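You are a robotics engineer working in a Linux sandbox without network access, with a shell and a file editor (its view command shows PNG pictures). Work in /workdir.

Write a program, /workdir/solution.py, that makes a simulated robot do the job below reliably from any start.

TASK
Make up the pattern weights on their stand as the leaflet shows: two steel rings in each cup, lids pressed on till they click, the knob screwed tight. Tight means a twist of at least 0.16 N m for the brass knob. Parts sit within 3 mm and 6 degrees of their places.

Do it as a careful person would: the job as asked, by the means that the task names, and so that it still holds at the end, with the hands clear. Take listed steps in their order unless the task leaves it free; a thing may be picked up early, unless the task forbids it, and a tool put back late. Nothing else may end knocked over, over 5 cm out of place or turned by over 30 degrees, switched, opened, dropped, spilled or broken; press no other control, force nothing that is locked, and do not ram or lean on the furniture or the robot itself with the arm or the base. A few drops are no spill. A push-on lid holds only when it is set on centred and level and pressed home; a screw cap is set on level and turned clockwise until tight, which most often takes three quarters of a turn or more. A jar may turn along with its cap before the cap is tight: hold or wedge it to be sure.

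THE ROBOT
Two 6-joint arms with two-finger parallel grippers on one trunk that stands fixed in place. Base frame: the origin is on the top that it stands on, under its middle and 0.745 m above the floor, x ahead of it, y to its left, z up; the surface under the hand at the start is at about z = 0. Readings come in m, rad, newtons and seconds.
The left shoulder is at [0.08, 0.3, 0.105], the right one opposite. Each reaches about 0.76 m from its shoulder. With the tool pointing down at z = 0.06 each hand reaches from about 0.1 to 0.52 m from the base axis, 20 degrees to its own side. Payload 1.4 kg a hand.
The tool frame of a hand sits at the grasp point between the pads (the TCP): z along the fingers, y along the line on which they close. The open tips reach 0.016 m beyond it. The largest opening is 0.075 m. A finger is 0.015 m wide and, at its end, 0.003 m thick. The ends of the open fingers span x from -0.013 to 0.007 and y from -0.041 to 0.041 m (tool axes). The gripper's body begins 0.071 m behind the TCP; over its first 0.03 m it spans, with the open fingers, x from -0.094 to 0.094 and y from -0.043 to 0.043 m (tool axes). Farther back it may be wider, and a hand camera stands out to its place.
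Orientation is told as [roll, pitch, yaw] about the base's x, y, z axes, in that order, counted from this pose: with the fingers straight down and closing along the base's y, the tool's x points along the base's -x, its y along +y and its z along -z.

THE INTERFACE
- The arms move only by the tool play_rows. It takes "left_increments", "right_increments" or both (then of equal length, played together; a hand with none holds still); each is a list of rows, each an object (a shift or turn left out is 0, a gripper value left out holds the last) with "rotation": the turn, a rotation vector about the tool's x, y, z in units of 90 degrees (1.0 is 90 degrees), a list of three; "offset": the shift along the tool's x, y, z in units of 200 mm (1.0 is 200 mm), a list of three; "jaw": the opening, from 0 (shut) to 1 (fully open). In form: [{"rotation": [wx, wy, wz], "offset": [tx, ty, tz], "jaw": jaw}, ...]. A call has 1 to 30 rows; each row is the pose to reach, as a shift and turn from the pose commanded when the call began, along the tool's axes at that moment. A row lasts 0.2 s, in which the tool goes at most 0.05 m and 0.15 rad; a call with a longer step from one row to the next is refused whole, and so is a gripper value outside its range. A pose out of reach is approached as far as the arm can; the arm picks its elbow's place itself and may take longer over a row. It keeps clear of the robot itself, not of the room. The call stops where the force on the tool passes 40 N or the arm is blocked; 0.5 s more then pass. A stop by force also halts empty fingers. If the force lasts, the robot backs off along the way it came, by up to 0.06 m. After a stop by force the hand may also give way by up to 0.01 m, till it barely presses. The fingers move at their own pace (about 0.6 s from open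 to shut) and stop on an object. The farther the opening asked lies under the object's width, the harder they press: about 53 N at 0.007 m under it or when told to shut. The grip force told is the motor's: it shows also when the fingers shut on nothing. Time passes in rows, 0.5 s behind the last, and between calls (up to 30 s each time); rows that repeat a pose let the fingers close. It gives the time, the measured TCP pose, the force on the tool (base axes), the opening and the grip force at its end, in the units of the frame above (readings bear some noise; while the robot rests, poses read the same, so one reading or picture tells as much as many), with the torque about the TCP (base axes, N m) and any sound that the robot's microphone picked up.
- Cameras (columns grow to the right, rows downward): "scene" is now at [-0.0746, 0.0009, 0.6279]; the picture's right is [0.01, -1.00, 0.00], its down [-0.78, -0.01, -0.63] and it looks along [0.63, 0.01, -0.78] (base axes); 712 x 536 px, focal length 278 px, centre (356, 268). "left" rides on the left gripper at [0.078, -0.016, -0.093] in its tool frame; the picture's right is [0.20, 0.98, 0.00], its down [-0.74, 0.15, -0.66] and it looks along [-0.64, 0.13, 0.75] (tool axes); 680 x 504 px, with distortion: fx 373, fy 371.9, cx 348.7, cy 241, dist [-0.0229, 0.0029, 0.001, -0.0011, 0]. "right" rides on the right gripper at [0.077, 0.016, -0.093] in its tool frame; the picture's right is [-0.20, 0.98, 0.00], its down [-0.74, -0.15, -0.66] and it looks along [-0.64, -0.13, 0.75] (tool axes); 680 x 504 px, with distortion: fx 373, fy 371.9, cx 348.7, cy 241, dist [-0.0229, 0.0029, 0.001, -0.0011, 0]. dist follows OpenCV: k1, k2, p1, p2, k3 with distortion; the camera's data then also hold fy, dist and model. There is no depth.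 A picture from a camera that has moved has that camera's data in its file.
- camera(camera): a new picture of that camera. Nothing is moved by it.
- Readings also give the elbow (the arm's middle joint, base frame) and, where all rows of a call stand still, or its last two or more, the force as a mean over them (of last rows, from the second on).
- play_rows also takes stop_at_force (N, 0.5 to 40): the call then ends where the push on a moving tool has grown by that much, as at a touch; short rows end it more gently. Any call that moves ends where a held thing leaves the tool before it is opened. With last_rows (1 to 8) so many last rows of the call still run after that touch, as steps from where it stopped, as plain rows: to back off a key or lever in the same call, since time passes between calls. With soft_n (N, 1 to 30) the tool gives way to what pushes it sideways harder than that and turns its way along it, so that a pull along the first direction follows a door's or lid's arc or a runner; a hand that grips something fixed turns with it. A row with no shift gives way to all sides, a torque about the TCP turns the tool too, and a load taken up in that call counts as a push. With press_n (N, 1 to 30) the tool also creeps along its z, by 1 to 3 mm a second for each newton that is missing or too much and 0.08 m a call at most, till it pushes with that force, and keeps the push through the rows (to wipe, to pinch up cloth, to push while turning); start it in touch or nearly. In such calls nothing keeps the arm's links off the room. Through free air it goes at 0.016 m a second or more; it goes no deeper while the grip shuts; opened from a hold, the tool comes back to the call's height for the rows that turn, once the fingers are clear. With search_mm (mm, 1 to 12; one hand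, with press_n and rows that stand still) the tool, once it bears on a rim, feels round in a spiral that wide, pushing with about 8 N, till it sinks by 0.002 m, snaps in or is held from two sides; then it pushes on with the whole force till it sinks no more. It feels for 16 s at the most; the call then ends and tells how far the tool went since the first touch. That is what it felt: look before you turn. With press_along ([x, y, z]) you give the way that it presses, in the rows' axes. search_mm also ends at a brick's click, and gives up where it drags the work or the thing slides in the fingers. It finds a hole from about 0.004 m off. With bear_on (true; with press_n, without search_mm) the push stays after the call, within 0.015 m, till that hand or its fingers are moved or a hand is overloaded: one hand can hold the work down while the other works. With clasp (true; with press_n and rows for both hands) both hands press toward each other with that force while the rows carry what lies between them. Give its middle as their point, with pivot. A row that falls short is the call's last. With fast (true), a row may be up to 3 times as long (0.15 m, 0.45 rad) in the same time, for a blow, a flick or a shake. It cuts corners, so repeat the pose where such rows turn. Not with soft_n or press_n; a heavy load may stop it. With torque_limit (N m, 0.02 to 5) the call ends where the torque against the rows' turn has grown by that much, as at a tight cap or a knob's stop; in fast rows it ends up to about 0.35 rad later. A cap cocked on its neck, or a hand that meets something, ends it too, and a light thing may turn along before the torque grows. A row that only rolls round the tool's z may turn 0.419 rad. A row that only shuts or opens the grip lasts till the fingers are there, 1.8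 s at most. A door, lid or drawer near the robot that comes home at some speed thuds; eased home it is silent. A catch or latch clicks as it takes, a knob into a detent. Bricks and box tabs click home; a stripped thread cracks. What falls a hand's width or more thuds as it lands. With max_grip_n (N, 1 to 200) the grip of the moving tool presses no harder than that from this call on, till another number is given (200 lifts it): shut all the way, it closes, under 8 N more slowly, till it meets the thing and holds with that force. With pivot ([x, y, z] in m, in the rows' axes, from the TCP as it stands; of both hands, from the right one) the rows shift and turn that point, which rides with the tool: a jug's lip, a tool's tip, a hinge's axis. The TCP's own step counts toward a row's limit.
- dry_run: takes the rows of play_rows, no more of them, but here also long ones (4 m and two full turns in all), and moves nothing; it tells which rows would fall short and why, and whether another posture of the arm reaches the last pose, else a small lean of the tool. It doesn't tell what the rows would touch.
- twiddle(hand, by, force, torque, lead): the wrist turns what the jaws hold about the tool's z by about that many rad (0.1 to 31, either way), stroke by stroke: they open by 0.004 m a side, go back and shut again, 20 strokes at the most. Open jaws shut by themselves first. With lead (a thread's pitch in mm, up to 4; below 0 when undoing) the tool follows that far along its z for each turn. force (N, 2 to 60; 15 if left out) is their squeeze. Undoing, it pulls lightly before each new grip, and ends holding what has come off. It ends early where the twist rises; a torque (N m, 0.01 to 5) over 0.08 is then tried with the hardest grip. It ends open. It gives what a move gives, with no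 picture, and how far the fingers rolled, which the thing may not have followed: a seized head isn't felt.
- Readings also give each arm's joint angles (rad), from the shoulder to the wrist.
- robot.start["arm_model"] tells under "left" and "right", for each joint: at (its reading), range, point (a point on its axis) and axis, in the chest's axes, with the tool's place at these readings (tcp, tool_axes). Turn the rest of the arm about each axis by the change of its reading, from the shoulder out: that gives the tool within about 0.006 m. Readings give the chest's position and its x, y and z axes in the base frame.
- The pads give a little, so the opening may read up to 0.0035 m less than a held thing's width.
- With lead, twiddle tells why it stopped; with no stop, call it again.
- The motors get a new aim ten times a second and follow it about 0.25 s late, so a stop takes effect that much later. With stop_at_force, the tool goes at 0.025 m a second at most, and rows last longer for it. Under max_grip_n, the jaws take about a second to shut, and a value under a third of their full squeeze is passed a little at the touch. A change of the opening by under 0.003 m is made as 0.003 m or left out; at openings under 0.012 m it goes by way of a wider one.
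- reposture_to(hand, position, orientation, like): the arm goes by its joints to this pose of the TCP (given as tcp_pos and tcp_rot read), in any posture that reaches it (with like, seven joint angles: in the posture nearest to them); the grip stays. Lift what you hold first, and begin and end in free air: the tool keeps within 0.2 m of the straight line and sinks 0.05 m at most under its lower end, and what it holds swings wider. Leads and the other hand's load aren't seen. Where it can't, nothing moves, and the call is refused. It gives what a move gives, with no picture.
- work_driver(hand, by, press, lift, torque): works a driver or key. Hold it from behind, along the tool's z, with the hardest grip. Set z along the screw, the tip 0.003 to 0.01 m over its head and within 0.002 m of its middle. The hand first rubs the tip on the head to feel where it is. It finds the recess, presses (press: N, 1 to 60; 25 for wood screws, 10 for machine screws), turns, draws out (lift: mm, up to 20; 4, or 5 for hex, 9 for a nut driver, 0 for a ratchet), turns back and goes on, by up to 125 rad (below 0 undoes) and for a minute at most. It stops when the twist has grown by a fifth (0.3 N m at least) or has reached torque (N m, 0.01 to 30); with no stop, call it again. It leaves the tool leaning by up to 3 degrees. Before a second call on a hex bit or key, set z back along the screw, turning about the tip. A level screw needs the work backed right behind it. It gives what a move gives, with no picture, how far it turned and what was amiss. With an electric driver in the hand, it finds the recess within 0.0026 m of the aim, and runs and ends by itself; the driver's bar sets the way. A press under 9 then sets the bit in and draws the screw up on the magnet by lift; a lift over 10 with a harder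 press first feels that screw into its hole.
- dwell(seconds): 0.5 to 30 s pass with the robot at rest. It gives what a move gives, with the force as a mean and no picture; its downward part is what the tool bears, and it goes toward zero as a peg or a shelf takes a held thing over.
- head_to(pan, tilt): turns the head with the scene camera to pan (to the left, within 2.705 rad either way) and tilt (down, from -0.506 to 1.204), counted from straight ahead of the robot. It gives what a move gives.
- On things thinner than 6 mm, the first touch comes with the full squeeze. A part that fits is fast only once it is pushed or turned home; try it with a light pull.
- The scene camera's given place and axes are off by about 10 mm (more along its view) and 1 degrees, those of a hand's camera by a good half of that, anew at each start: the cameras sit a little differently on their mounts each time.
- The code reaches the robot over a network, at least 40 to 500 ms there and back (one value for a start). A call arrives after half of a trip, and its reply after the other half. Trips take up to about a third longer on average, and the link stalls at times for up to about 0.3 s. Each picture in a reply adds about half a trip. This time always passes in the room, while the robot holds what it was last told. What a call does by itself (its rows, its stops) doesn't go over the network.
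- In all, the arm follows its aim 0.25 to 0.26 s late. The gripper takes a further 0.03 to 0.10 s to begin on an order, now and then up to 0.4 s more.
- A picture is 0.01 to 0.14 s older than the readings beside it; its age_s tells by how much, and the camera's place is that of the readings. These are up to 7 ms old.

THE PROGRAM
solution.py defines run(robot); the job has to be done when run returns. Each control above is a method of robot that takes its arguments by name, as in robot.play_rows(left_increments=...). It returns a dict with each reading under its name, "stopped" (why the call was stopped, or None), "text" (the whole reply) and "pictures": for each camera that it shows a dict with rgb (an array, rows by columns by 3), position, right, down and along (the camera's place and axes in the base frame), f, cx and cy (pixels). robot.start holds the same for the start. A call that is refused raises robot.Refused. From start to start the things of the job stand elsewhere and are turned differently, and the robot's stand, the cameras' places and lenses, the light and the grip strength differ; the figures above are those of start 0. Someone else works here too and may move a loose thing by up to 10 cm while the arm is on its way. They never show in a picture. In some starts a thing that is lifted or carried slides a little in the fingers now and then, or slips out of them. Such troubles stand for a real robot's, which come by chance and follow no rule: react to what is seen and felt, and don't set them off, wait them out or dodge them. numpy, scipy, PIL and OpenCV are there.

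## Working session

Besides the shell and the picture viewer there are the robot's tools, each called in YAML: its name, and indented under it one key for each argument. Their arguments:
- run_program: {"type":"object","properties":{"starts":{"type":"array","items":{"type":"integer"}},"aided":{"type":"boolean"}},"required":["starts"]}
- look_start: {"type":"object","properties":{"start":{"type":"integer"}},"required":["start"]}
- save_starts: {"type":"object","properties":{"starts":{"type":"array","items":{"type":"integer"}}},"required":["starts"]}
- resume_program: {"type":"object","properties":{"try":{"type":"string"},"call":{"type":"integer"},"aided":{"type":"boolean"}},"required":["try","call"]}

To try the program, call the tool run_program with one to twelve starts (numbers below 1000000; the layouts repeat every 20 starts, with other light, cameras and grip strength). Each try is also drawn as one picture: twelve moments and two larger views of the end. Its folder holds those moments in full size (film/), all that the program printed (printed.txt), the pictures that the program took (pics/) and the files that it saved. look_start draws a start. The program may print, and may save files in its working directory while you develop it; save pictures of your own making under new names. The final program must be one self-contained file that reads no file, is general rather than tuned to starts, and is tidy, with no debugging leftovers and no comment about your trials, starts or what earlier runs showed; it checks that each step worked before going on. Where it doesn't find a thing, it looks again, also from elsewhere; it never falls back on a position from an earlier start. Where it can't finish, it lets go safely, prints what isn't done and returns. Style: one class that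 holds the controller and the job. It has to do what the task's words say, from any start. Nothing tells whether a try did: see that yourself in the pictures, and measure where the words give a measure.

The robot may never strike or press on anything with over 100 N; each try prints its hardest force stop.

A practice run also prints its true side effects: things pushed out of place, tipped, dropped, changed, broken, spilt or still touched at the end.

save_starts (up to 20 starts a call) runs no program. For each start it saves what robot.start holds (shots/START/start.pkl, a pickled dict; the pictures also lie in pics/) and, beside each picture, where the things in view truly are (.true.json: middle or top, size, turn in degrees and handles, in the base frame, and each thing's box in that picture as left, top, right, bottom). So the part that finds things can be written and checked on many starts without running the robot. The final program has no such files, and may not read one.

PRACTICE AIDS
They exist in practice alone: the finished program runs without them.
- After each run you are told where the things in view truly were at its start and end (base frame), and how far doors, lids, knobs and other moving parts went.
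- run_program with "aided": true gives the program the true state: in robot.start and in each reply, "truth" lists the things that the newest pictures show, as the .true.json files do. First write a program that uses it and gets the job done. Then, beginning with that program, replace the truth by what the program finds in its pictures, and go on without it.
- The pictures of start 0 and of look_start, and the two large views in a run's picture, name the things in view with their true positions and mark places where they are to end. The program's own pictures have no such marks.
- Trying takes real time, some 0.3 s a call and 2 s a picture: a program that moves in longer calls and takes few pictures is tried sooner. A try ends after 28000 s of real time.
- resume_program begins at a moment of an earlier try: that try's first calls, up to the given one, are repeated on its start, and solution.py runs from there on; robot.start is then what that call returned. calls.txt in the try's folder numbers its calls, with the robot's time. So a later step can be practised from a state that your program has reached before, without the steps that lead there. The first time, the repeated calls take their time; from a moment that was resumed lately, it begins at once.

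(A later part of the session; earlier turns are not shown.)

View /workdir/my/mont0.png

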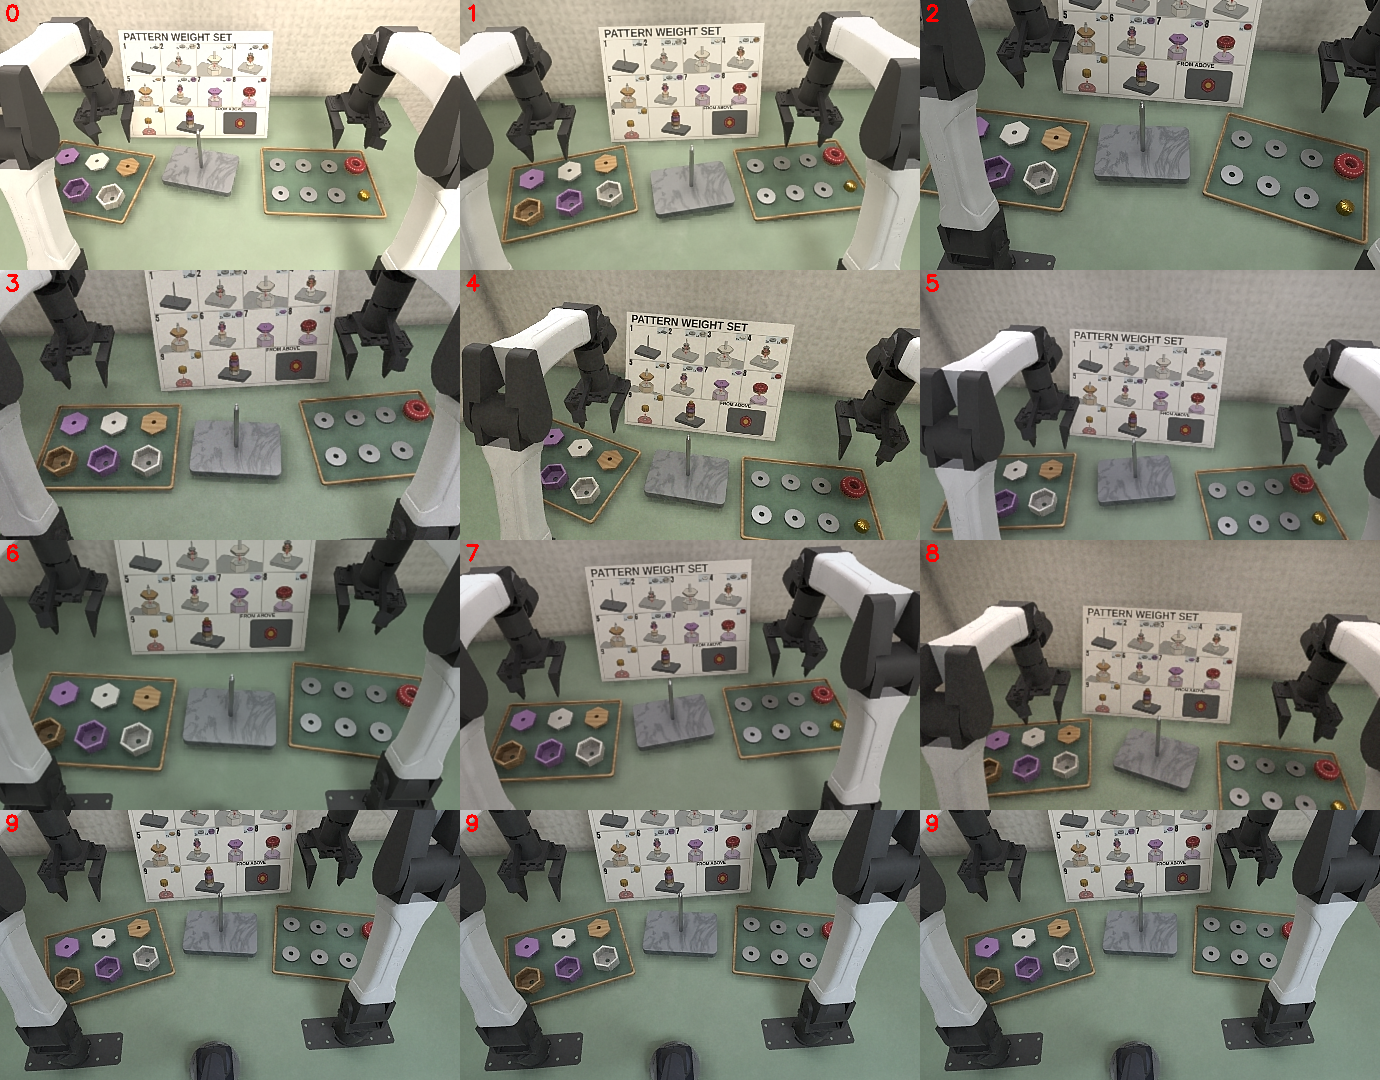

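View /workdir/my/mont1.png

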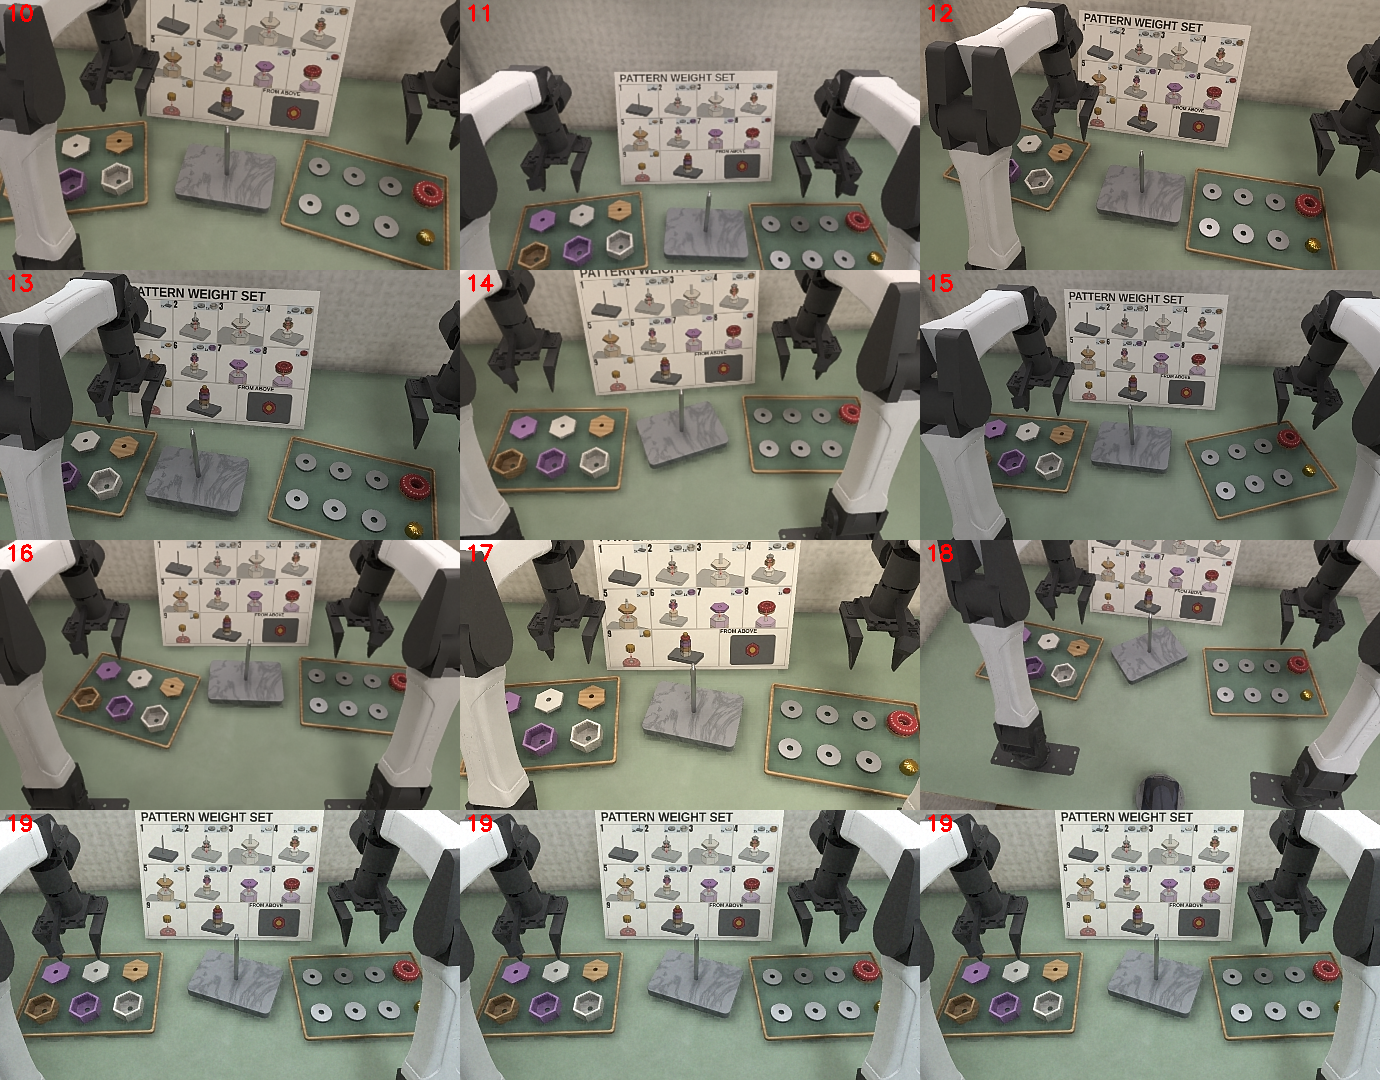

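```bash
cd /workdir; cat > tools/base.py <<'E'
import numpy as np, pickle, os
from scipy.spatial.transform import Rotation as Rot
R0=np.diag([-1.,1.,-1.])
def rpy(r): return Rot.from_euler('xyz',r).as_matrix()@R0
def torpy(R): return Rot.from_matrix(R@R0.T).as_euler('xyz')
class B:
    def __init__(s,robot):
        s.r=robot; s.last=robot.start; s.log=[]
        s.cmd={h:s.pose(h) for h in('left','right')}
    def pose(s,h): return np.array(s.last[h+'_tcp_pos']),rpy(s.last[h+'_tcp_rot'])
    def rows(s,h,p,R,jaw=None,step=0.04,rstep=0.13,hold=0):
        p0,Rc=s.cmd[h]
        d=Rc.T@(np.array(p)-p0); w=Rot.from_matrix(Rc.T@R).as_rotvec()
        n=max(1,int(np.ceil(max(np.linalg.norm(d)/step,np.linalg.norm(w)/rstep))))
        rows=[]
        for i in list(range(1,n+1))+[n]*hold:
            r={'offset':list(d*i/n/0.2),'rotation':list(w*i/n/(np.pi/2))}
            if jaw is not None: r['jaw']=jaw
            rows.append(r)
        return rows
    def go(s,h,p,R,jaw=None,step=0.04,hold=0,show=True,**kw):
        rows=s.rows(h,p,R,jaw,step,hold=hold)
        s.last=s.r.play_rows(**{h+'_increments':rows},**kw)
        s.cmd[h]=(np.array(p,float),R)
        s.note('go')
        if show:
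            q,Q=s.pose(h)
            print(h,'cmd',np.round(p,4),np.round(torpy(R),3),'err mm',np.round((q-p)*1e3,1),'deg',np.round(np.degrees(Rot.from_matrix(Q@R.T).as_rotvec()),2),'F',s.last[h+'_force'],'J',s.last[h+'_joint angles'],'op',s.last[h+'_opening'],s.last['stopped'],list(s.last['pictures']))
        return s.last
    def note(s,k): s.log.append((k,s.last))
    def cam(s,c):
        s.last2=s.r.camera(camera=c); s.log.append(('cam',s.last2)); return s.last2['pictures'][c]
    def save(s): pickle.dump(s.log,open('log.pkl','wb'))
E
cat > solution.py <<'E'
import sys,os; sys.path.insert(0,'/workdir/tools')
from base import *
def run(robot):
    print(os.getcwd())
    b=B(robot)
    r=b.go('right',[0.33,-0.2,0.28],rpy([0,0,0]))
    print(r['text']); print(r.keys())
    b.go('right',[0.38,0.0,0.30],rpy([0,-0.3,0]))
    b.cam('right'); print(b.last2['text']); print(b.last2.keys())
    b.go('right',[0.43,-0.02,0.30],rpy([0,-0.3,0]))
    b.cam('right')
    b.go('right',[0.43,0.08,0.30],rpy([0,-0.3,0]))
    b.cam('right')
    b.go('right',[0.45,0.08,0.24],rpy([0,-0.3,0]))
    b.cam('right')
    b.go('right',[0.45,-0.02,0.24],rpy([0,-0.3,0]))
    b.cam('right')
    r=robot.head_to(pan=0.1,tilt=0.6); print(r['text']); print(r['pictures'].keys())
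    b.save()
E
```

```text
(no output)
```

run_program:
  starts: [17]
  aided: true

```text
start 17: the program ran to its end; ended at 14 s after 12 calls; force stops 0; side effects: none; picture: runs/003_start17/film.png
truly, at the start (base frame, m): weight stand middle [0.338, 0.038, 0.083], turned -100.0 degrees; weight cup middle [0.267, 0.246, 0.018], turned -81.0 degrees; steel ring middle [0.271, -0.152, 0.009], turned -97.0 degrees; steel ring middle [0.366, -0.164, 0.009], turned -97.0 degrees; steel ring middle [0.263, -0.224, 0.009], turned -97.0 degrees; steel ring middle [0.357, -0.235, 0.009], turned -97.0 degrees; weight cup middle [0.252, 0.337, 0.018], turned -81.0 degrees; steel ring middle [0.254, -0.295, 0.009], turned -97.0 degrees; steel ring middle [0.348, -0.307, 0.009], turned -97.0 degrees; ring pincushion middle [0.34, -0.375, 0.018], turned -97.0 degrees; weight lid middle [0.35, 0.353, 0.012], turned -81.0 degrees; weight lid middle [0.366, 0.262, 0.012], turned -81.0 degrees; weight lid middle [0.335, 0.444, 0.012], turned -81.0 degrees; brass knob middle [0.246, -0.364, 0.015], turned -97.0 degrees; cup tray middle [0.301, 0.345, 0.007], turned -81.0 degrees; ring tray middle [0.308, -0.263, 0.007], turned -97.0 degrees
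truly, at the end (base frame, m): weight stand middle [0.338, 0.038, 0.083], turned -100.0 degrees; weight cup middle [0.267, 0.246, 0.018], turned -81.0 degrees; steel ring middle [0.271, -0.152, 0.009], turned -97.0 degrees; steel ring middle [0.366, -0.164, 0.009], turned -97.0 degrees; steel ring middle [0.263, -0.224, 0.009], turned -97.0 degrees; steel ring middle [0.357, -0.235, 0.009], turned -97.0 degrees; weight cup middle [0.252, 0.337, 0.018], turned -81.0 degrees; steel ring middle [0.254, -0.295, 0.009], turned -97.0 degrees; steel ring middle [0.348, -0.307, 0.009], turned -97.0 degrees; ring pincushion middle [0.34, -0.375, 0.018], turned -97.0 degrees; weight lid middle [0.35, 0.353, 0.012], turned -81.0 degrees; weight lid middle [0.366, 0.262, 0.012], turned -81.0 degrees; weight lid middle [0.335, 0.444, 0.012], turned -81.0 degrees; cup tray middle [0.301, 0.345, 0.007], turned -81.0 degrees; ring tray middle [0.308, -0.263, 0.007], turned -97.0 degrees; pattern weight set leaflet middle [0.566, 0.048, 0.133], turned -86.0 degrees
 at its end (1 is at the shoulder); short by 0.031 m and 0.0 rad)
right joints allow a turn about the tool's z of: [2.094, -2.269]
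chest position: [0.0001, -0.0001, 0.105]
chest axes: [[1.0, 0.0, 0.0], [0.0, 1.0, 0.0], [0.0, 0.0, 1.0]]
head pan, tilt: [0.075, 0.932]
dict_keys(['stopped', 'text', 'time', 'left_tcp_pos', 'left_tcp_rot', 'left_force', 'left_torque', 'left_opening', 'left_gripper_force', 'left_joint angles', 'left_elbow', 'right_tcp_pos', 'right_tcp_rot', 'right_force', 'right_torque', 'right_opening', 'right_gripper_force', 'right_joint angles', 'right_elbow', 'right hand out of reach, approached as far as the arm can', "right joints allow a turn about the tool's z of", 'chest position', 'chest axes', 'head pan, tilt', 'truth', 'pictures'])
right cmd [0.38 0.   0.3 ] [ 0.  -0.3  0. ] err mm [  73.7  -59.4 -112.4] deg [ 4.23 -5.67 -0.03] F [-3.3, -3.0, -3.9] J [0.553, 0.656, 0.0, 0.695, 1.412, 1.716, 0.538] op 0.0752 None []
taken
dict_keys(['stopped', 'text', 'taken', 'truth', 'pictures'])
right cmd [ 0.43 -0.02  0.3 ] [ 0.  -0.3  0. ] err mm [  34.4  -37.8 -112.5] deg [ 4.77 -6.78 -0.06] F [2.1, 1.5, 0.5] J [0.545, 0.688, 0.0, 0.648, 1.403, 1.716, 0.529] op 0.0752 None []
right cmd [0.43 0.08 0.3 ] [ 0.  -0.3  0. ] err mm [  34.2 -132.1 -111.4] deg [ 5.11 -7.42 -0.12] F [-3.9, -3.7, -2.9] J [0.555, 0.689, 0.0, 0.642, 1.398, 1.721, 0.539] op 0.0752 None []
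right cmd [0.45 0.08 0.24] [ 0.  -0.3  0. ] err mm [   9.  -143.3 -131.4] deg [ 0.    0.57 -0.23] F [4.3, 2.7, 0.9] J [0.541, 0.717, 0.0, 0.901, 1.274, 1.719, 0.525] op 0.0752 None []
right cmd [ 0.45 -0.02  0.24] [ 0.  -0.3  0. ] err mm [   7.8 -146.3 -125.9] deg [ 0.    0.11 -0.4 ] F [2.2, 0.6, 0.5] J [0.33, 0.478, 0.0, 1.264, 1.119, 1.669, 0.323] op 0.0752 None []
time: 14.1
left_tcp_pos: [0.399, 0.2949, 0.1082]
left_tcp_rot: [-0.01, 0.003, 0.005]
left_force: [0.6, 0.8, -0.6]
left_torque: [-0.05, -0.03, 0.03]
left_opening: 0.0752
left_gripper_force: 0.2
left_joint angles: [0.009, 0.436, 0.0, 1.358, 1.349, 1.56, 0.012]
left_elbow: [0.1921, 0.299, 0.344]
right_tcp_pos: [0.4577, -0.167, 0.1138]
right_tcp_rot: [-0.002, -0.298, -0.009]
right_force: [2.5, 1.3, 1.1]
right_torque: [0.0, -0.01, 0.02]
right_opening: 0.0752
right_gripper_force: 0.0
right_joint angles: [0.328, 0.476, 0.0, 1.267, 1.117, 1.669, 0.323]
right_elbow: [0.1931, -0.255, 0.3399]
chest position: [0.0001, -0.0001, 0.105]
chest axes: [[1.0, 0.0, 0.0], [0.0, 1.0, 0.0], [0.0, 0.0, 1.0]]
head pan, tilt: [0.099, 0.6]
dict_keys([])
```

```bash
cd /workdir; ls -R runs/003_start17; head -50 runs/003_start17/printed.txt; cat runs/003_start17/calls.txt | cut -c1-300
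```

```text
runs/003_start17:
calls.txt
film
film.png
log.pkl
pics
printed.txt
solution.py

runs/003_start17/film:
00_0s.png
01_0s.png
02_6s.png
03_6s.png
04_6s.png
05_6s.png
06_12s.png
07_12s.png
08_12s.png
09_12s.png
10_14s.png
11_14s.png

runs/003_start17/pics:
000_left.json
000_left.png
000_right.json
000_right.png
000_scene.json
000_scene.png
003_right.json
003_right.png
006_right.json
006_right.png
008_right.json
008_right.png
010_right.json
010_right.png
013_right.json
013_right.png
/workdir/runs/003_start17
right cmd [ 0.33 -0.2   0.28] [0. 0. 0.] err mm [  66.6  -72.3 -125.9] deg [ 0.92 -2.81  0.02] F [2.2, 0.0, 0.8] J [0.066, 0.398, 0.0, 1.223, 1.471, 1.559, 0.068] op 0.0752 None []
time: 1.2
left_tcp_pos: [0.399, 0.2949, 0.1082]
left_tcp_rot: [-0.01, 0.003, 0.005]
left_force: [0.2, 0.1, 1.5]
left_torque: [0.0, 0.0, -0.03]
left_opening: 0.0752
left_gripper_force: 0.0
left_joint angles: [0.009, 0.436, 0.0, 1.358, 1.349, 1.56, 0.012]
left_elbow: [0.1921, 0.299, 0.344]
right_tcp_pos: [0.3966, -0.2723, 0.1541]
right_tcp_rot: [0.016, -0.049, 0.0]
right_force: [2.2, 0.0, 0.8]
right_torque: [-0.04, -0.11, -0.02]
right_opening: 0.0752
right_gripper_force: 0.1
right_joint angles: [0.066, 0.398, 0.0, 1.223, 1.471, 1.559, 0.068]
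right_elbow: [0.182, -0.2919, 0.3481]
right hand out of reach, approached as far as the arm can: row 2 (row 2: joint 4 at its end (1 is at the shoulder); short by 0.031 m and 0.0 rad)
right joints allow a turn about the tool's z of: [2.094, -2.269]
chest position: [0.0001, -0.0001, 0.105]
chest axes: [[1.0, 0.0, 0.0], [0.0, 1.0, 0.0], [0.0, 0.0, 1.0]]
head pan, tilt: [0.075, 0.932]
dict_keys(['stopped', 'text', 'time', 'left_tcp_pos', 'left_tcp_rot', 'left_force', 'left_torque', 'left_opening', 'left_gripper_force', 'left_joint angles', 'left_elbow', 'right_tcp_pos', 'right_tcp_rot', 'right_force', 'right_torque', 'right_opening', 'right_gripper_force', 'right_joint angles', 'right_elbow', 'right hand out of reach, approached as far as the arm can', "right joints allow a turn about the tool's z of", 'chest position', 'chest axes', 'head pan, tilt', 'truth', 'pictures'])
right cmd [0.38 0.   0.3 ] [ 0.  -0.3  0. ] err mm [  73.7  -59.4 -112.4] deg [ 4.23 -5.67 -0.03] F [-3.3, -3.0, -3.9] J [0.553, 0.656, 0.0, 0.695, 1.412, 1.716, 0.538] op 0.0752 None []
taken
dict_keys(['stopped', 'text', 'taken', 'truth', 'pictures'])
right cmd [ 0.43 -0.02  0.3 ] [ 0.  -0.3  0. ] err mm [  34.4  -37.8 -112.5] deg [ 4.77 -6.78 -0.06] F [2.1, 1.5, 0.5] J [0.545, 0.688, 0.0, 0.648, 1.403, 1.716, 0.529] op 0.0752 None []
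right cmd [0.43 0.08 0.3 ] [ 0.  -0.3  0. ] err mm [  34.2 -132.1 -111.4] deg [ 5.11 -7.42 -0.12] F [-3.9, -3.7, -2.9] J [0.555, 0.689, 0.0, 0.642, 1.398, 1.721, 0.539] op 0.0752 None []
right cmd [0.45 0.08 0.24] [ 0.  -0.3  0. ] err mm [   9.  -143.3 -131.4] deg [ 0.    0.57 -0.23] F [4.3, 2.7, 0.9] J [0.541, 0.717, 0.0, 0.901, 1.274, 1.719, 0.525] op 0.0752 None []
right cmd [ 0.45 -0.02  0.24] [ 0.  -0.3  0. ] err mm [   7.8 -146.3 -125.9] deg [ 0.    0.11 -0.4 ] F [2.2, 0.6, 0.5] J [0.33, 0.478, 0.0, 1.264, 1.119, 1.669, 0.323] op 0.0752 None []
time: 14.1
left_tcp_pos: [0.399, 0.2949, 0.1082]
left_tcp_rot: [-0.01, 0.003, 0.005]
left_force: [0.6, 0.8, -0.6]
left_torque: [-0.05, -0.03, 0.03]
left_opening: 0.0752
left_gripper_force: 0.2
left_joint angles: [0.009, 0.436, 0.0, 1.358, 1.349, 1.56, 0.012]
left_elbow: [0.1921, 0.299, 0.344]
right_tcp_pos: [0.4577, -0.167, 0.1138]
right_tcp_rot: [-0.002, -0.298, -0.009]
right_force: [2.5, 1.3, 1.1]
right_torque: [0.0, -0.01, 0.02]
right_opening: 0.0752
right_gripper_force: 0.0
right_joint angles: [0.328, 0.476, 0.0, 1.267, 1.117, 1.669, 0.323]
right_elbow: [0.1931, -0.255, 0.3399]
chest position: [0.0001, -0.0001, 0.105]
1 1.2 s play_rows
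2 3.5 s play_rows
3 4.1 s camera
4 5.5 s play_rows
5 6.0 s camera
6 7.3 s play_rows
7 7.8 s camera
8 9.3 s play_rows
9 9.9 s camera
10 11.7 s play_rows
11 12.2 s camera
12 14.1 s head_to
```

View /workdir/runs/003_start17/film.png

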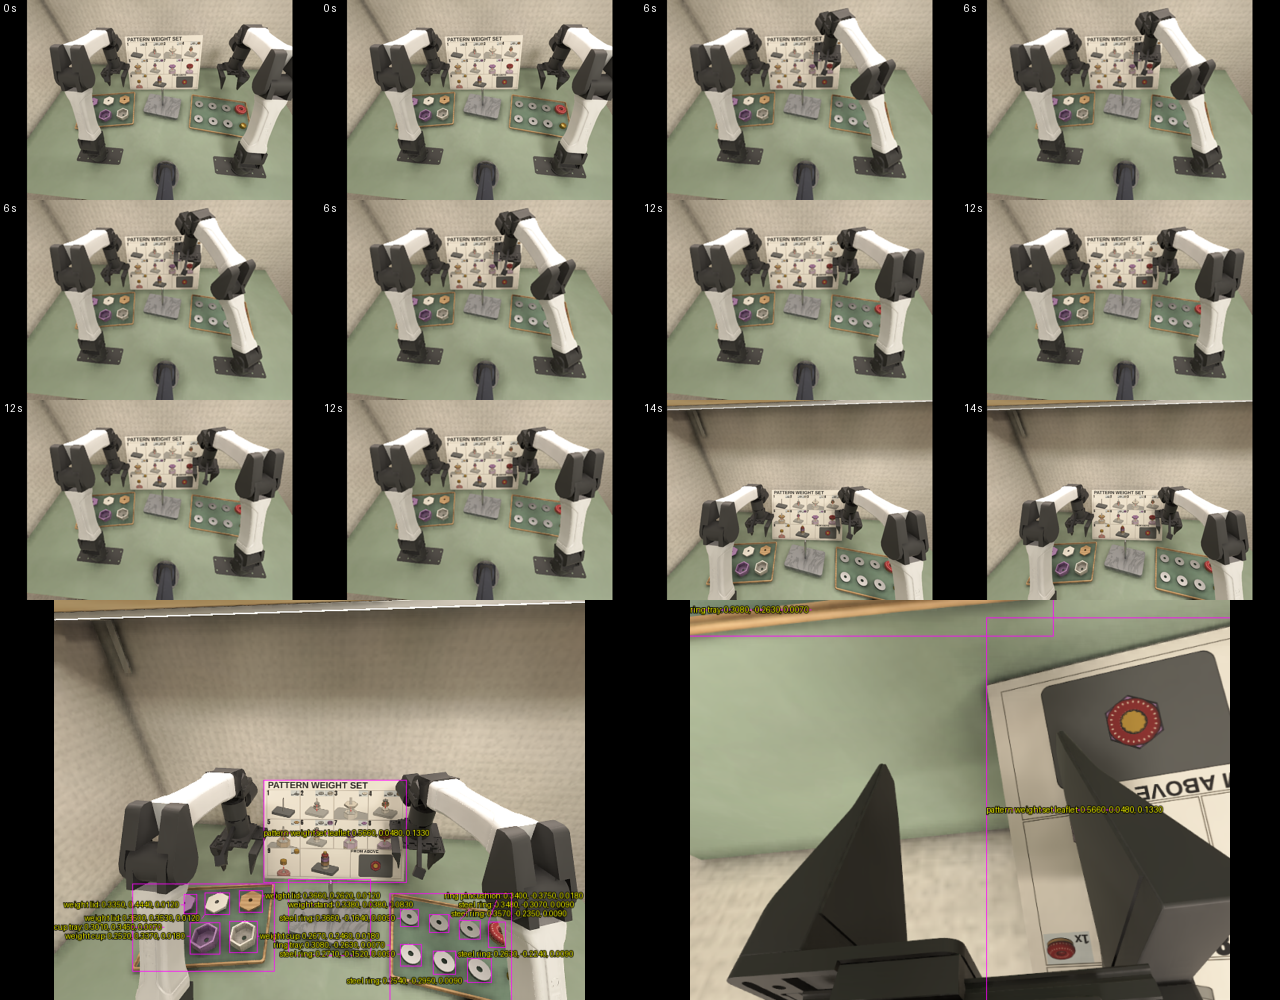

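```bash
cd /workdir; cat > tools/kin.py <<'E'
import numpy as np, pickle
from scipy.spatial.transform import Rotation as Rot
R0=np.diag([-1.,1.,-1.])
def rpy(r): return Rot.from_euler('xyz',r).as_matrix()@R0
class Kin:
    def __init__(s,start,h):
        m=start['arm_model'][h]; s.m=m
        s.at=np.array(m['at']); s.rng=np.array(m['range']); s.pt=np.array(m['point'])+start['chest position']; s.ax=np.array(m['axis'])
        s.tcp=np.array(m['tcp'])+start['chest position']; s.R=np.array(m['tool_axes']).T
        u,_,v=np.linalg.svd(s.R); s.R=u@v
        s.idx=[0,1,3,4,5,6]
    def fk(s,q,full=False):
        R=np.eye(3);t=np.zeros(3);P=[];A=[]
        for i in s.idx:
            a=s.ax[i]/np.linalg.norm(s.ax[i]); P.append(R@s.pt[i]+t);A.append(R@a)
            r=Rot.from_rotvec(a*(q[i]-s.at[i])).as_matrix()
            t=R@(s.pt[i]-r@s.pt[i])+t; R=R@r
        p=R@s.tcp+t
        if full: return p,R@s.R,np.array(P),np.array(A)
        return p,R@s.R
    def jac(s,q):
        p,R,P,A=s.fk(q,True)
        return np.vstack([np.cross(A,p-P).T,A.T])
    def ik(s,p,R,q0=None,n=60):
        q=np.array(s.at if q0 is None else q0,float)
        for _ in range(n):
            pp,RR,P,A=s.fk(q,True)
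            e=np.r_[p-pp,Rot.from_matrix(R@RR.T).as_rotvec()*0.2]
            if np.linalg.norm(e)<1e-5: break
            J=np.vstack([np.cross(A,pp-P).T,A.T*0.2])
            d=np.linalg.solve(J.T@J+1e-4*np.eye(6),J.T@e)
            d*=min(1,0.4/np.abs(d).max())
            q[s.idx]+=d
        m=np.minimum(q-s.rng[:,0],s.rng[:,1]-q)[s.idx]
        return q,np.linalg.norm(e),m
if __name__=='__main__':
    st=pickle.load(open('/workdir/shots/0/start.pkl','rb'))
    k=Kin(st,'right')
    log=pickle.load(open('/workdir/runs/003_start17/log.pkl','rb'))
    for n,r in log:
        if n=='go':
            p,R=k.fk(r['right_joint angles']); print(p-r['right_tcp_pos'],Rot.from_matrix(R@rpy(r['right_tcp_rot']).T).as_rotvec())
    for t in log[-1][1]['truth']: print(t)
    for pitch in(0,-0.3,-0.5,-0.8,-1.0,-1.2,-1.4):
        print('pitch',pitch)
        for r in np.arange(0.2,0.62,0.05):
            zs=[z for z in np.arange(0.0,0.4,0.01) if (lambda o:o[1]<1e-3 and o[2].min()>0.0)(k.ik(np.array([0.06+r,-0.3,z]),rpy([0,pitch,0])))]
            print('  r=%.2f'%r,(round(min(zs),2),round(max(zs),2)) if zs else None,end='')
        print()
E
python3 tools/kin.py
```

```text
[ 0.00046534 -0.00052182 -0.00022076] [-0.00078625  0.00029406 -0.00209414]
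[-1.87438038e-04  1.46957443e-04 -6.14232117e-05] [ 0.00035514  0.0013786  -0.00084714]
[ 0.00010614  0.00050174 -0.00050477] [-1.99727761e-04 -4.50595491e-04  3.39739583e-05]
[-1.25063185e-05 -3.91928562e-04  6.78259053e-06] [-7.70280674e-04  6.37283722e-04  9.61940855e-05]
[ 7.09496398e-05 -2.27700537e-04  1.50943914e-04] [7.74438405e-05 5.10750291e-04 1.42059210e-03]
[ 8.74745814e-05 -3.06447838e-05 -2.78293590e-04] [-1.35181145e-03  1.14387072e-03 -4.97840703e-05]
{'name': 'weight stand', 'centre': [0.338, 0.038, 0.083], 'size': [0.19, 0.13, 0.165], 'yaw': -100.0, 'tilt': 0, 'foot_top_z': [0.0, 0.165]}
{'name': 'weight cup', 'centre': [0.267, 0.246, 0.018], 'size': [0.056, 0.065, 0.027], 'yaw': -81.0, 'tilt': 0, 'foot_top_z': [0.005, 0.032]}
{'name': 'steel ring', 'centre': [0.271, -0.152, 0.009], 'size': [0.045, 0.045, 0.008], 'yaw': -97.0, 'tilt': 0, 'foot_top_z': [0.005, 0.013]}
{'name': 'steel ring', 'centre': [0.366, -0.164, 0.009], 'size': [0.045, 0.045, 0.008], 'yaw': -97.0, 'tilt': 0, 'foot_top_z': [0.005, 0.013]}
{'name': 'steel ring', 'centre': [0.263, -0.224, 0.009], 'size': [0.045, 0.045, 0.008], 'yaw': -97.0, 'tilt': 0, 'foot_top_z': [0.005, 0.013]}
{'name': 'steel ring', 'centre': [0.357, -0.235, 0.009], 'size': [0.045, 0.045, 0.008], 'yaw': -97.0, 'tilt': 0, 'foot_top_z': [0.005, 0.013]}
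{'name': 'weight cup', 'centre': [0.252, 0.337, 0.018], 'size': [0.056, 0.065, 0.027], 'yaw': -81.0, 'tilt': 0, 'foot_top_z': [0.005, 0.032]}
{'name': 'steel ring', 'centre': [0.254, -0.295, 0.009], 'size': [0.045, 0.045, 0.008], 'yaw': -97.0, 'tilt': 0, 'foot_top_z': [0.005, 0.013]}
{'name': 'steel ring', 'centre': [0.348, -0.307, 0.009], 'size': [0.045, 0.045, 0.008], 'yaw': -97.0, 'tilt': 0, 'foot_top_z': [0.005, 0.013]}
{'name': 'ring pincushion', 'centre': [0.34, -0.375, 0.018], 'size': [0.056, 0.056, 0.025], 'yaw': -97.0, 'tilt': 0, 'foot_top_z': [0.005, 0.03]}
{'name': 'weight lid', 'centre': [0.35, 0.353, 0.012], 'size': [0.056, 0.065, 0.014], 'yaw': -81.0, 'tilt': 0, 'foot_top_z': [0.005, 0.019]}
{'name': 'weight lid', 'centre': [0.366, 0.262, 0.012], 'size': [0.056, 0.065, 0.014], 'yaw': -81.0, 'tilt': 0, 'foot_top_z': [0.005, 0.019]}
{'name': 'weight lid', 'centre': [0.335, 0.444, 0.012], 'size': [0.056, 0.065, 0.014], 'yaw': -81.0, 'tilt': 0, 'foot_top_z': [0.005, 0.019]}
{'name': 'brass knob', 'centre': [0.246, -0.364, 0.015], 'size': [0.028, 0.027, 0.02], 'yaw': -97.0, 'tilt': 0, 'foot_top_z': [0.005, 0.025]}
{'name': 'cup tray', 'centre': [0.301, 0.345, 0.007], 'size': [0.3, 0.22, 0.013], 'yaw': -81.0, 'tilt': 0, 'foot_top_z': [0.0, 0.013]}
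{'name': 'ring tray', 'centre': [0.308, -0.263, 0.007], 'size': [0.3, 0.22, 0.013], 'yaw': -97.0, 'tilt': 0, 'foot_top_z': [0.0, 0.013]}
pitch 0
  r=0.20 (np.float64(0.0), np.float64(0.17))  r=0.25 (np.float64(0.0), np.float64(0.17))  r=0.30 (np.float64(0.0), np.float64(0.16))  r=0.35 (np.float64(0.0), np.float64(0.14))  r=0.40 (np.float64(0.0), np.float64(0.11))  r=0.45 (np.float64(0.0), np.float64(0.05))  r=0.50 None  r=0.55 None  r=0.60 None
pitch -0.3
  r=0.20 (np.float64(0.0), np.float64(0.23))  r=0.25 (np.float64(0.0), np.float64(0.24))  r=0.30 (np.float64(0.0), np.float64(0.24))  r=0.35 (np.float64(0.0), np.float64(0.23))  r=0.40 (np.float64(0.0), np.float64(0.21))  r=0.45 (np.float64(0.0), np.float64(0.17))  r=0.50 (np.float64(0.0), np.float64(0.11))  r=0.55 None  r=0.60 None
pitch -0.5
  r=0.20 (np.float64(0.0), np.float64(0.28))  r=0.25 (np.float64(0.0), np.float64(0.29))  r=0.30 (np.float64(0.0), np.float64(0.3))  r=0.35 (np.float64(0.0), np.float64(0.29))  r=0.40 (np.float64(0.0), np.float64(0.27))  r=0.45 (np.float64(0.0), np.float64(0.24))  r=0.50 (np.float64(0.0), np.float64(0.19))  r=0.55 (np.float64(0.0), np.float64(0.12))  r=0.60 None
pitch -0.8
  r=0.20 (np.float64(0.0), np.float64(0.36))  r=0.25 (np.float64(0.0), np.float64(0.37))  r=0.30 (np.float64(0.0), np.float64(0.38))  r=0.35 (np.float64(0.0), np.float64(0.37))  r=0.40 (np.float64(0.0), np.float64(0.36))  r=0.45 (np.float64(0.0), np.float64(0.33))  r=0.50 (np.float64(0.0), np.float64(0.29))  r=0.55 (np.float64(0.0), np.float64(0.24))  r=0.60 (np.float64(0.0), np.float64(0.18))
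pitch -1.0
  r=0.20 (np.float64(0.03), np.float64(0.39))  r=0.25 (np.float64(0.01), np.float64(0.39))  r=0.30 (np.float64(0.0), np.float64(0.39))  r=0.35 (np.float64(0.0), np.float64(0.39))  r=0.40 (np.float64(0.0), np.float64(0.39))  r=0.45 (np.float64(0.0), np.float64(0.39))  r=0.50 (np.float64(0.0), np.float64(0.35))  r=0.55 (np.float64(0.0), np.float64(0.31))  r=0.60 (np.float64(0.0), np.float64(0.26))
pitch -1.2
  r=0.20 (np.float64(0.08), np.float64(0.39))  r=0.25 (np.float64(0.06), np.float64(0.39))  r=0.30 (np.float64(0.03), np.float64(0.39))  r=0.35 (np.float64(0.0), np.float64(0.39))  r=0.40 (np.float64(0.0), np.float64(0.39))  r=0.45 (np.float64(0.0), np.float64(0.39))  r=0.50 (np.float64(0.0), np.float64(0.39))  r=0.55 (np.float64(0.0), np.float64(0.38))  r=0.60 (np.float64(0.0), np.float64(0.33))
pitch -1.4
  r=0.20 (np.float64(0.17), np.float64(0.39))  r=0.25 (np.float64(0.11), np.float64(0.39))  r=0.30 (np.float64(0.09), np.float64(0.39))  r=0.35 (np.float64(0.03), np.float64(0.39))  r=0.40 (np.float64(0.01), np.float64(0.39))  r=0.45 (np.float64(0.0), np.float64(0.39))  r=0.50 (np.float64(0.0), np.float64(0.39))  r=0.55 (np.float64(0.0), np.float64(0.39))  r=0.60 (np.float64(0.0), np.float64(0.39))
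```

View /workdir/runs/003_start17/pics/006_right.png

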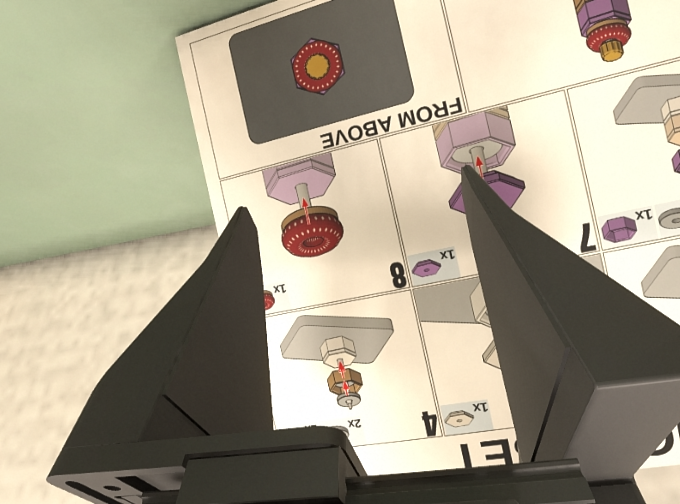

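```bash
cd /workdir; cat > solution.py <<'E'
import sys,os; sys.path.insert(0,'/workdir/tools')
from base import *
def run(robot):
    b=B(robot)
    b.go('right',[0.36,-0.22,0.22],rpy([0,-0.6,0.2]))
    b.go('right',[0.42,-0.03,0.27],rpy([0,-0.6,0.2]))
    b.cam('right')
    b.go('right',[0.44,0.10,0.29],rpy([0,-0.7,0.25]))
    b.cam('right')
    b.go('right',[0.47,0.14,0.23],rpy([0,-0.6,0.25]))
    b.cam('right')
    b.go('right',[0.47,0.0,0.23],rpy([0,-0.6,0.25]))
    b.cam('right')
    b.go('right',[0.49,0.0,0.30],rpy([0,-0.7,0.25]))
    b.cam('right')
    b.go('right',[0.49,0.13,0.30],rpy([0,-0.8,0.25]))
    b.cam('right')
    b.go('right',[0.33,-0.05,0.23],rpy([0,-0.7,0.7]))
    b.go('right',[0.30,-0.02,0.17],rpy([0,-0.7,0.8]))
    b.cam('right')
    b.go('right',[0.30,-0.02,0.10],rpy([0,-0.7,0.8]))
    b.cam('right');b.cam('scene')
    b.go('right',[0.3,-0.15,0.12],rpy([0,-0.3,0.3]))
    b.go('right',[0.33,-0.37,0.06],rpy([0,-0.3,0]))
    b.cam('right')
    b.go('right',[0.24,-0.36,0.05],rpy([0,-0.3,0]))
    b.cam('right')
    b.go('left',[0.36,0.28,0.06],rpy([0,-0.5,0]))
    b.cam('left')
    b.go('left',[0.26,0.26,0.07],rpy([0,-0.3,0]))
    b.cam('left')
    b.go('left',[0.25,0.34,0.07],rpy([0,0,0]))
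    b.cam('left');b.cam('scene')
    b.save()
E
```

```text
(no output)
```

run_program:
  starts: [17]
  aided: true

```text
start 17: the program ran to its end; ended at 38 s after 31 calls; force stops 0; side effects: none; picture: runs/004_start17/film.png
truly, at the start (base frame, m): weight stand middle [0.338, 0.038, 0.083], turned -100.0 degrees; weight cup middle [0.267, 0.246, 0.018], turned -81.0 degrees; steel ring middle [0.271, -0.152, 0.009], turned -97.0 degrees; steel ring middle [0.366, -0.164, 0.009], turned -97.0 degrees; steel ring middle [0.263, -0.224, 0.009], turned -97.0 degrees; steel ring middle [0.357, -0.235, 0.009], turned -97.0 degrees; weight cup middle [0.252, 0.337, 0.018], turned -81.0 degrees; steel ring middle [0.254, -0.295, 0.009], turned -97.0 degrees; steel ring middle [0.348, -0.307, 0.009], turned -97.0 degrees; ring pincushion middle [0.34, -0.375, 0.018], turned -97.0 degrees; weight lid middle [0.35, 0.353, 0.012], turned -81.0 degrees; weight lid middle [0.366, 0.262, 0.012], turned -81.0 degrees; weight lid middle [0.335, 0.444, 0.012], turned -81.0 degrees; brass knob middle [0.246, -0.364, 0.015], turned -97.0 degrees; cup tray middle [0.301, 0.345, 0.007], turned -81.0 degrees; ring tray middle [0.308, -0.263, 0.007], turned -97.0 degrees
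truly, at the end (base frame, m): weight stand middle [0.338, 0.038, 0.083], turned -100.0 degrees; weight cup middle [0.267, 0.246, 0.018], turned -81.0 degrees; steel ring middle [0.271, -0.152, 0.009], turned -97.0 degrees; steel ring middle [0.366, -0.164, 0.009], turned -97.0 degrees; weight cup middle [0.237, 0.427, 0.018], turned -81.0 degrees; steel ring middle [0.263, -0.224, 0.009], turned -97.0 degrees; steel ring middle [0.357, -0.235, 0.009], turned -97.0 degrees; weight cup middle [0.252, 0.337, 0.018], turned -81.0 degrees; steel ring middle [0.254, -0.295, 0.009], turned -97.0 degrees; steel ring middle [0.348, -0.307, 0.009], turned -97.0 degrees; ring pincushion middle [0.34, -0.375, 0.018], turned -97.0 degrees; weight lid middle [0.35, 0.353, 0.012], turned -81.0 degrees; weight lid middle [0.366, 0.262, 0.012], turned -81.0 degrees; weight lid middle [0.335, 0.444, 0.012], turned -81.0 degrees; brass knob middle [0.246, -0.364, 0.015], turned -97.0 degrees; cup tray middle [0.301, 0.345, 0.007], turned -81.0 degrees
] J [0.703, 0.621, 0.0, 0.457, 1.393, 1.838, 0.417] op 0.0752 None []
right cmd [0.47 0.14 0.23] [ 0.   -0.6   0.25] err mm [   0.2 -120.1   13.8] deg [ 6.68 -5.48 -2.64] F [-1.6, -2.6, -1.5] J [0.709, 0.764, 0.0, 0.365, 1.326, 1.829, 0.442] op 0.0752 None []
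right cmd [0.47 0.   0.23] [ 0.   -0.6   0.25] err mm [ -40.8 -143.3  -14.4] deg [-1.85  4.98 -3.06] F [2.8, 1.3, 2.1] J [0.431, 0.262, 0.0, 1.194, 1.19, 1.693, 0.199] op 0.0752 None []
right cmd [0.49 0.   0.3 ] [-0.   -0.7   0.25] err mm [ -33.9 -140.5  -11.6] deg [-0.09  3.27 -2.82] F [-3.0, -1.3, -4.8] J [0.41, 0.407, 0.0, 0.717, 1.382, 1.688, 0.176] op 0.0752 None []
right cmd [0.49 0.13 0.3 ] [ 0.   -0.8   0.25] err mm [ -11.8 -173.     9.1] deg [ 3.69 -1.23 -2.02] F [-0.4, -1.8, -0.5] J [0.609, 0.649, 0.0, 0.318, 1.368, 1.822, 0.311] op 0.0752 None []
right cmd [ 0.33 -0.05  0.23] [ 0.  -0.7  0.7] err mm [ -45.6 -178.3    9.3] deg [-1.09  5.25 -2.76] F [0.9, 1.0, 1.1] J [0.162, -0.391, 0.0, 1.731, 1.255, 1.264, -0.387] op 0.0752 None []
right cmd [ 0.3  -0.02  0.17] [ 0.  -0.7  0.8] err mm [ -48.9 -178.3   11.2] deg [-0.48  5.13 -2.79] F [1.2, -0.5, 1.2] J [0.333, -0.56, 0.0, 2.07, 1.059, 1.288, -0.314] op 0.0752 None []
right cmd [ 0.3  -0.02  0.1 ] [ 0.  -0.7  0.8] err mm [ -55.  -179.     9.8] deg [-0.65  5.44 -2.68] F [-0.7, 0.6, -1.1] J [0.342, -0.634, 0.0, 2.386, 0.82, 1.292, -0.307] op 0.0752 None []
right cmd [ 0.3  -0.15  0.12] [-0.  -0.3  0.3] err mm [ -58.1 -176.2    8. ] deg [-0.59  4.42 -1.88] F [-1.0, 0.5, -0.1] J [-0.141, -0.372, 0.0, 2.098, 1.215, 1.473, -0.394] op 0.0752 None []
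right cmd [ 0.33 -0.37  0.06] [ 0.  -0.3  0. ] err mm [ -77.2 -175.7   11.8] deg [-0.67  5.57 -2.49] F [-0.1, 0.9, -0.2] J [-0.878, 0.148, 0.0, 1.861, 0.986, 1.429, -0.826] op 0.0752 None []
right cmd [ 0.24 -0.36  0.05] [ 0.  -0.3  0. ] err mm [ -72.8 -177.9   18.8] deg [-0.94  5.69 -2.67] F [2.0, -2.2, 0.9] J [-1.108, -0.045, 0.0, 2.075, 0.997, 1.403, -1.056] op 0.0752 None []
left cmd [0.36 0.28 0.06] [ 0.  -0.5  0. ] err mm [ 1.   0.1 -0.2] deg [-0.35  0.92 -0.3 ] F [3.4, -0.3, -0.2] J [0.07, -0.122, 0.0, 2.231, 0.55, 1.595, 0.061] op 0.0752 None []
left cmd [0.26 0.26 0.07] [ 0.  -0.3  0. ] err mm [ 4.6 -1.9  1.1] deg [-0.65 -0.69 -0.09] F [1.0, -0.4, 0.4] J [0.201, -0.358, 0.0, 2.323, 0.866, 1.621, 0.194] op 0.0752 None []
left cmd [0.25 0.34 0.07] [0. 0. 0.] err mm [-0.4 -0.8 -2.2] deg [ 0.29 -0.63  0.23] F [-1.5, -1.2, -0.4] J [-0.164, -0.119, 0.0, 2.164, 1.084, 1.574, -0.161] op 0.0752 None []
```

```bash
cd /workdir; head -5 runs/004_start17/printed.txt; python3 - <<'E'
import pickle
log=pickle.load(open('/workdir/runs/004_start17/log.pkl','rb'))
for n,r in log:
    if n=='go':
        print([ (k,v) for k,v in r.items() if 'reach' in k or 'short' in k or 'keeps' in k], [l for l in r['text'].split('\n')][17:-3])
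E
ls runs/004_start17/pics
```

```text
right cmd [ 0.36 -0.22  0.22] [ 0.  -0.6  0.2] err mm [-0.6 -0.8 -1. ] deg [-0.12  1.09  0.12] F [0.4, -0.3, 0.5] J [0.269, -0.171, 0.0, 1.665, 1.066, 1.606, 0.058] op 0.0752 None []
right cmd [ 0.42 -0.03  0.27] [ 0.  -0.6  0.2] err mm [17.   9.6 13.9] deg [ 4.76 -5.37  0.4 ] F [-1.5, -2.5, -3.1] J [0.695, 0.604, 0.0, 0.443, 1.426, 1.834, 0.415] op 0.0752 None []
right cmd [0.44 0.1  0.29] [-0.   -0.7   0.25] err mm [   2.2 -111.4  -14.3] deg [ 3.62  0.17 -2.  ] F [1.9, 1.3, 0.7] J [0.703, 0.621, 0.0, 0.457, 1.393, 1.838, 0.417] op 0.0752 None []
right cmd [0.47 0.14 0.23] [ 0.   -0.6   0.25] err mm [   0.2 -120.1   13.8] deg [ 6.68 -5.48 -2.64] F [-1.6, -2.6, -1.5] J [0.709, 0.764, 0.0, 0.365, 1.326, 1.829, 0.442] op 0.0752 None []
right cmd [0.47 0.   0.23] [ 0.   -0.6   0.25] err mm [ -40.8 -143.3  -14.4] deg [-1.85  4.98 -3.06] F [2.8, 1.3, 2.1] J [0.431, 0.262, 0.0, 1.194, 1.19, 1.693, 0.199] op 0.0752 None []
[] ["right joints allow a turn about the tool's z of: [2.094, -2.269]"]
[('right hand out of reach, approached as far as the arm can', 'row 6 (row 6: joint 4 at its end (1 is at the shoulder); short by 0.005 m and 0.0 rad)')] ['right hand out of reach, approached as far as the arm can: row 6 (row 6: joint 4 at its end (1 is at the shoulder); short by 0.005 m and 0.0 rad)', "right joints allow a turn about the tool's z of: [1.571, -0.175]"]
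[('right hand out of reach, approached as far as the arm can', 'row 1 (row 1: joint 4 at its end (1 is at the shoulder); short by 0.029 m and 0.017 rad)')] ['right hand out of reach, approached as far as the arm can: row 1 (row 1: joint 4 at its end (1 is at the shoulder); short by 0.029 m and 0.017 rad)', "right joints allow a turn about the tool's z of: [1.571, -0.175]"]
[('right hand out of reach, approached as far as the arm can', 'row 2 (row 2: joint 4 at its end (1 is at the shoulder); short by 0.02 m and 0.035 rad)')] ['right hand out of reach, approached as far as the arm can: row 2 (row 2: joint 4 at its end (1 is at the shoulder); short by 0.02 m and 0.035 rad)', "right joints allow a turn about the tool's z of: [1.571, -0.175]"]
[] ["right joints allow a turn about the tool's z of: [1.92, -2.269]"]
[] ["right joints allow a turn about the tool's z of: [1.92, -2.269]"]
[('right hand out of reach, approached as far as the arm can', 'row 3 (row 3: joint 4 at its end (1 is at the shoulder); short by 0.01 m and 0.0 rad)')] ['right hand out of reach, approached as far as the arm can: row 3 (row 3: joint 4 at its end (1 is at the shoulder); short by 0.01 m and 0.0 rad)', "right joints allow a turn about the tool's z of: [1.745, -2.443]"]
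[] ["right joints allow a turn about the tool's z of: [2.618, -1.745]"]
[] ["right joints allow a turn about the tool's z of: [2.618, -1.92]"]
[] ["right joints allow a turn about the tool's z of: [2.618, -1.92]"]
[] ["right joints allow a turn about the tool's z of: [2.793, -1.745]"]
[] ["right joints allow a turn about the tool's z of: [2.967, -1.222]"]
[] ["right joints allow a turn about the tool's z of: [3.316, -0.873]"]
[] ["left joints allow a turn about the tool's z of: [2.269, -2.094]"]
[] ["left joints allow a turn about the tool's z of: [2.443, -1.92]"]
[] ["left joints allow a turn about the tool's z of: [1.92, -2.443]"]
000_left.json
000_left.png
000_right.json
000_right.png
000_scene.json
000_scene.png
003_right.json
003_right.png
006_right.json
006_right.png
008_right.json
008_right.png
010_right.json
010_right.png
013_right.json
013_right.png
015_right.json
015_right.png
019_right.json
019_right.png
021_right.json
021_right.png
022_scene.json
022_scene.png
025_right.json
025_right.png
028_right.json
028_right.png
030_left.json
030_left.png
032_left.json
032_left.png
035_left.json
035_left.png
036_scene.json
036_scene.png
```

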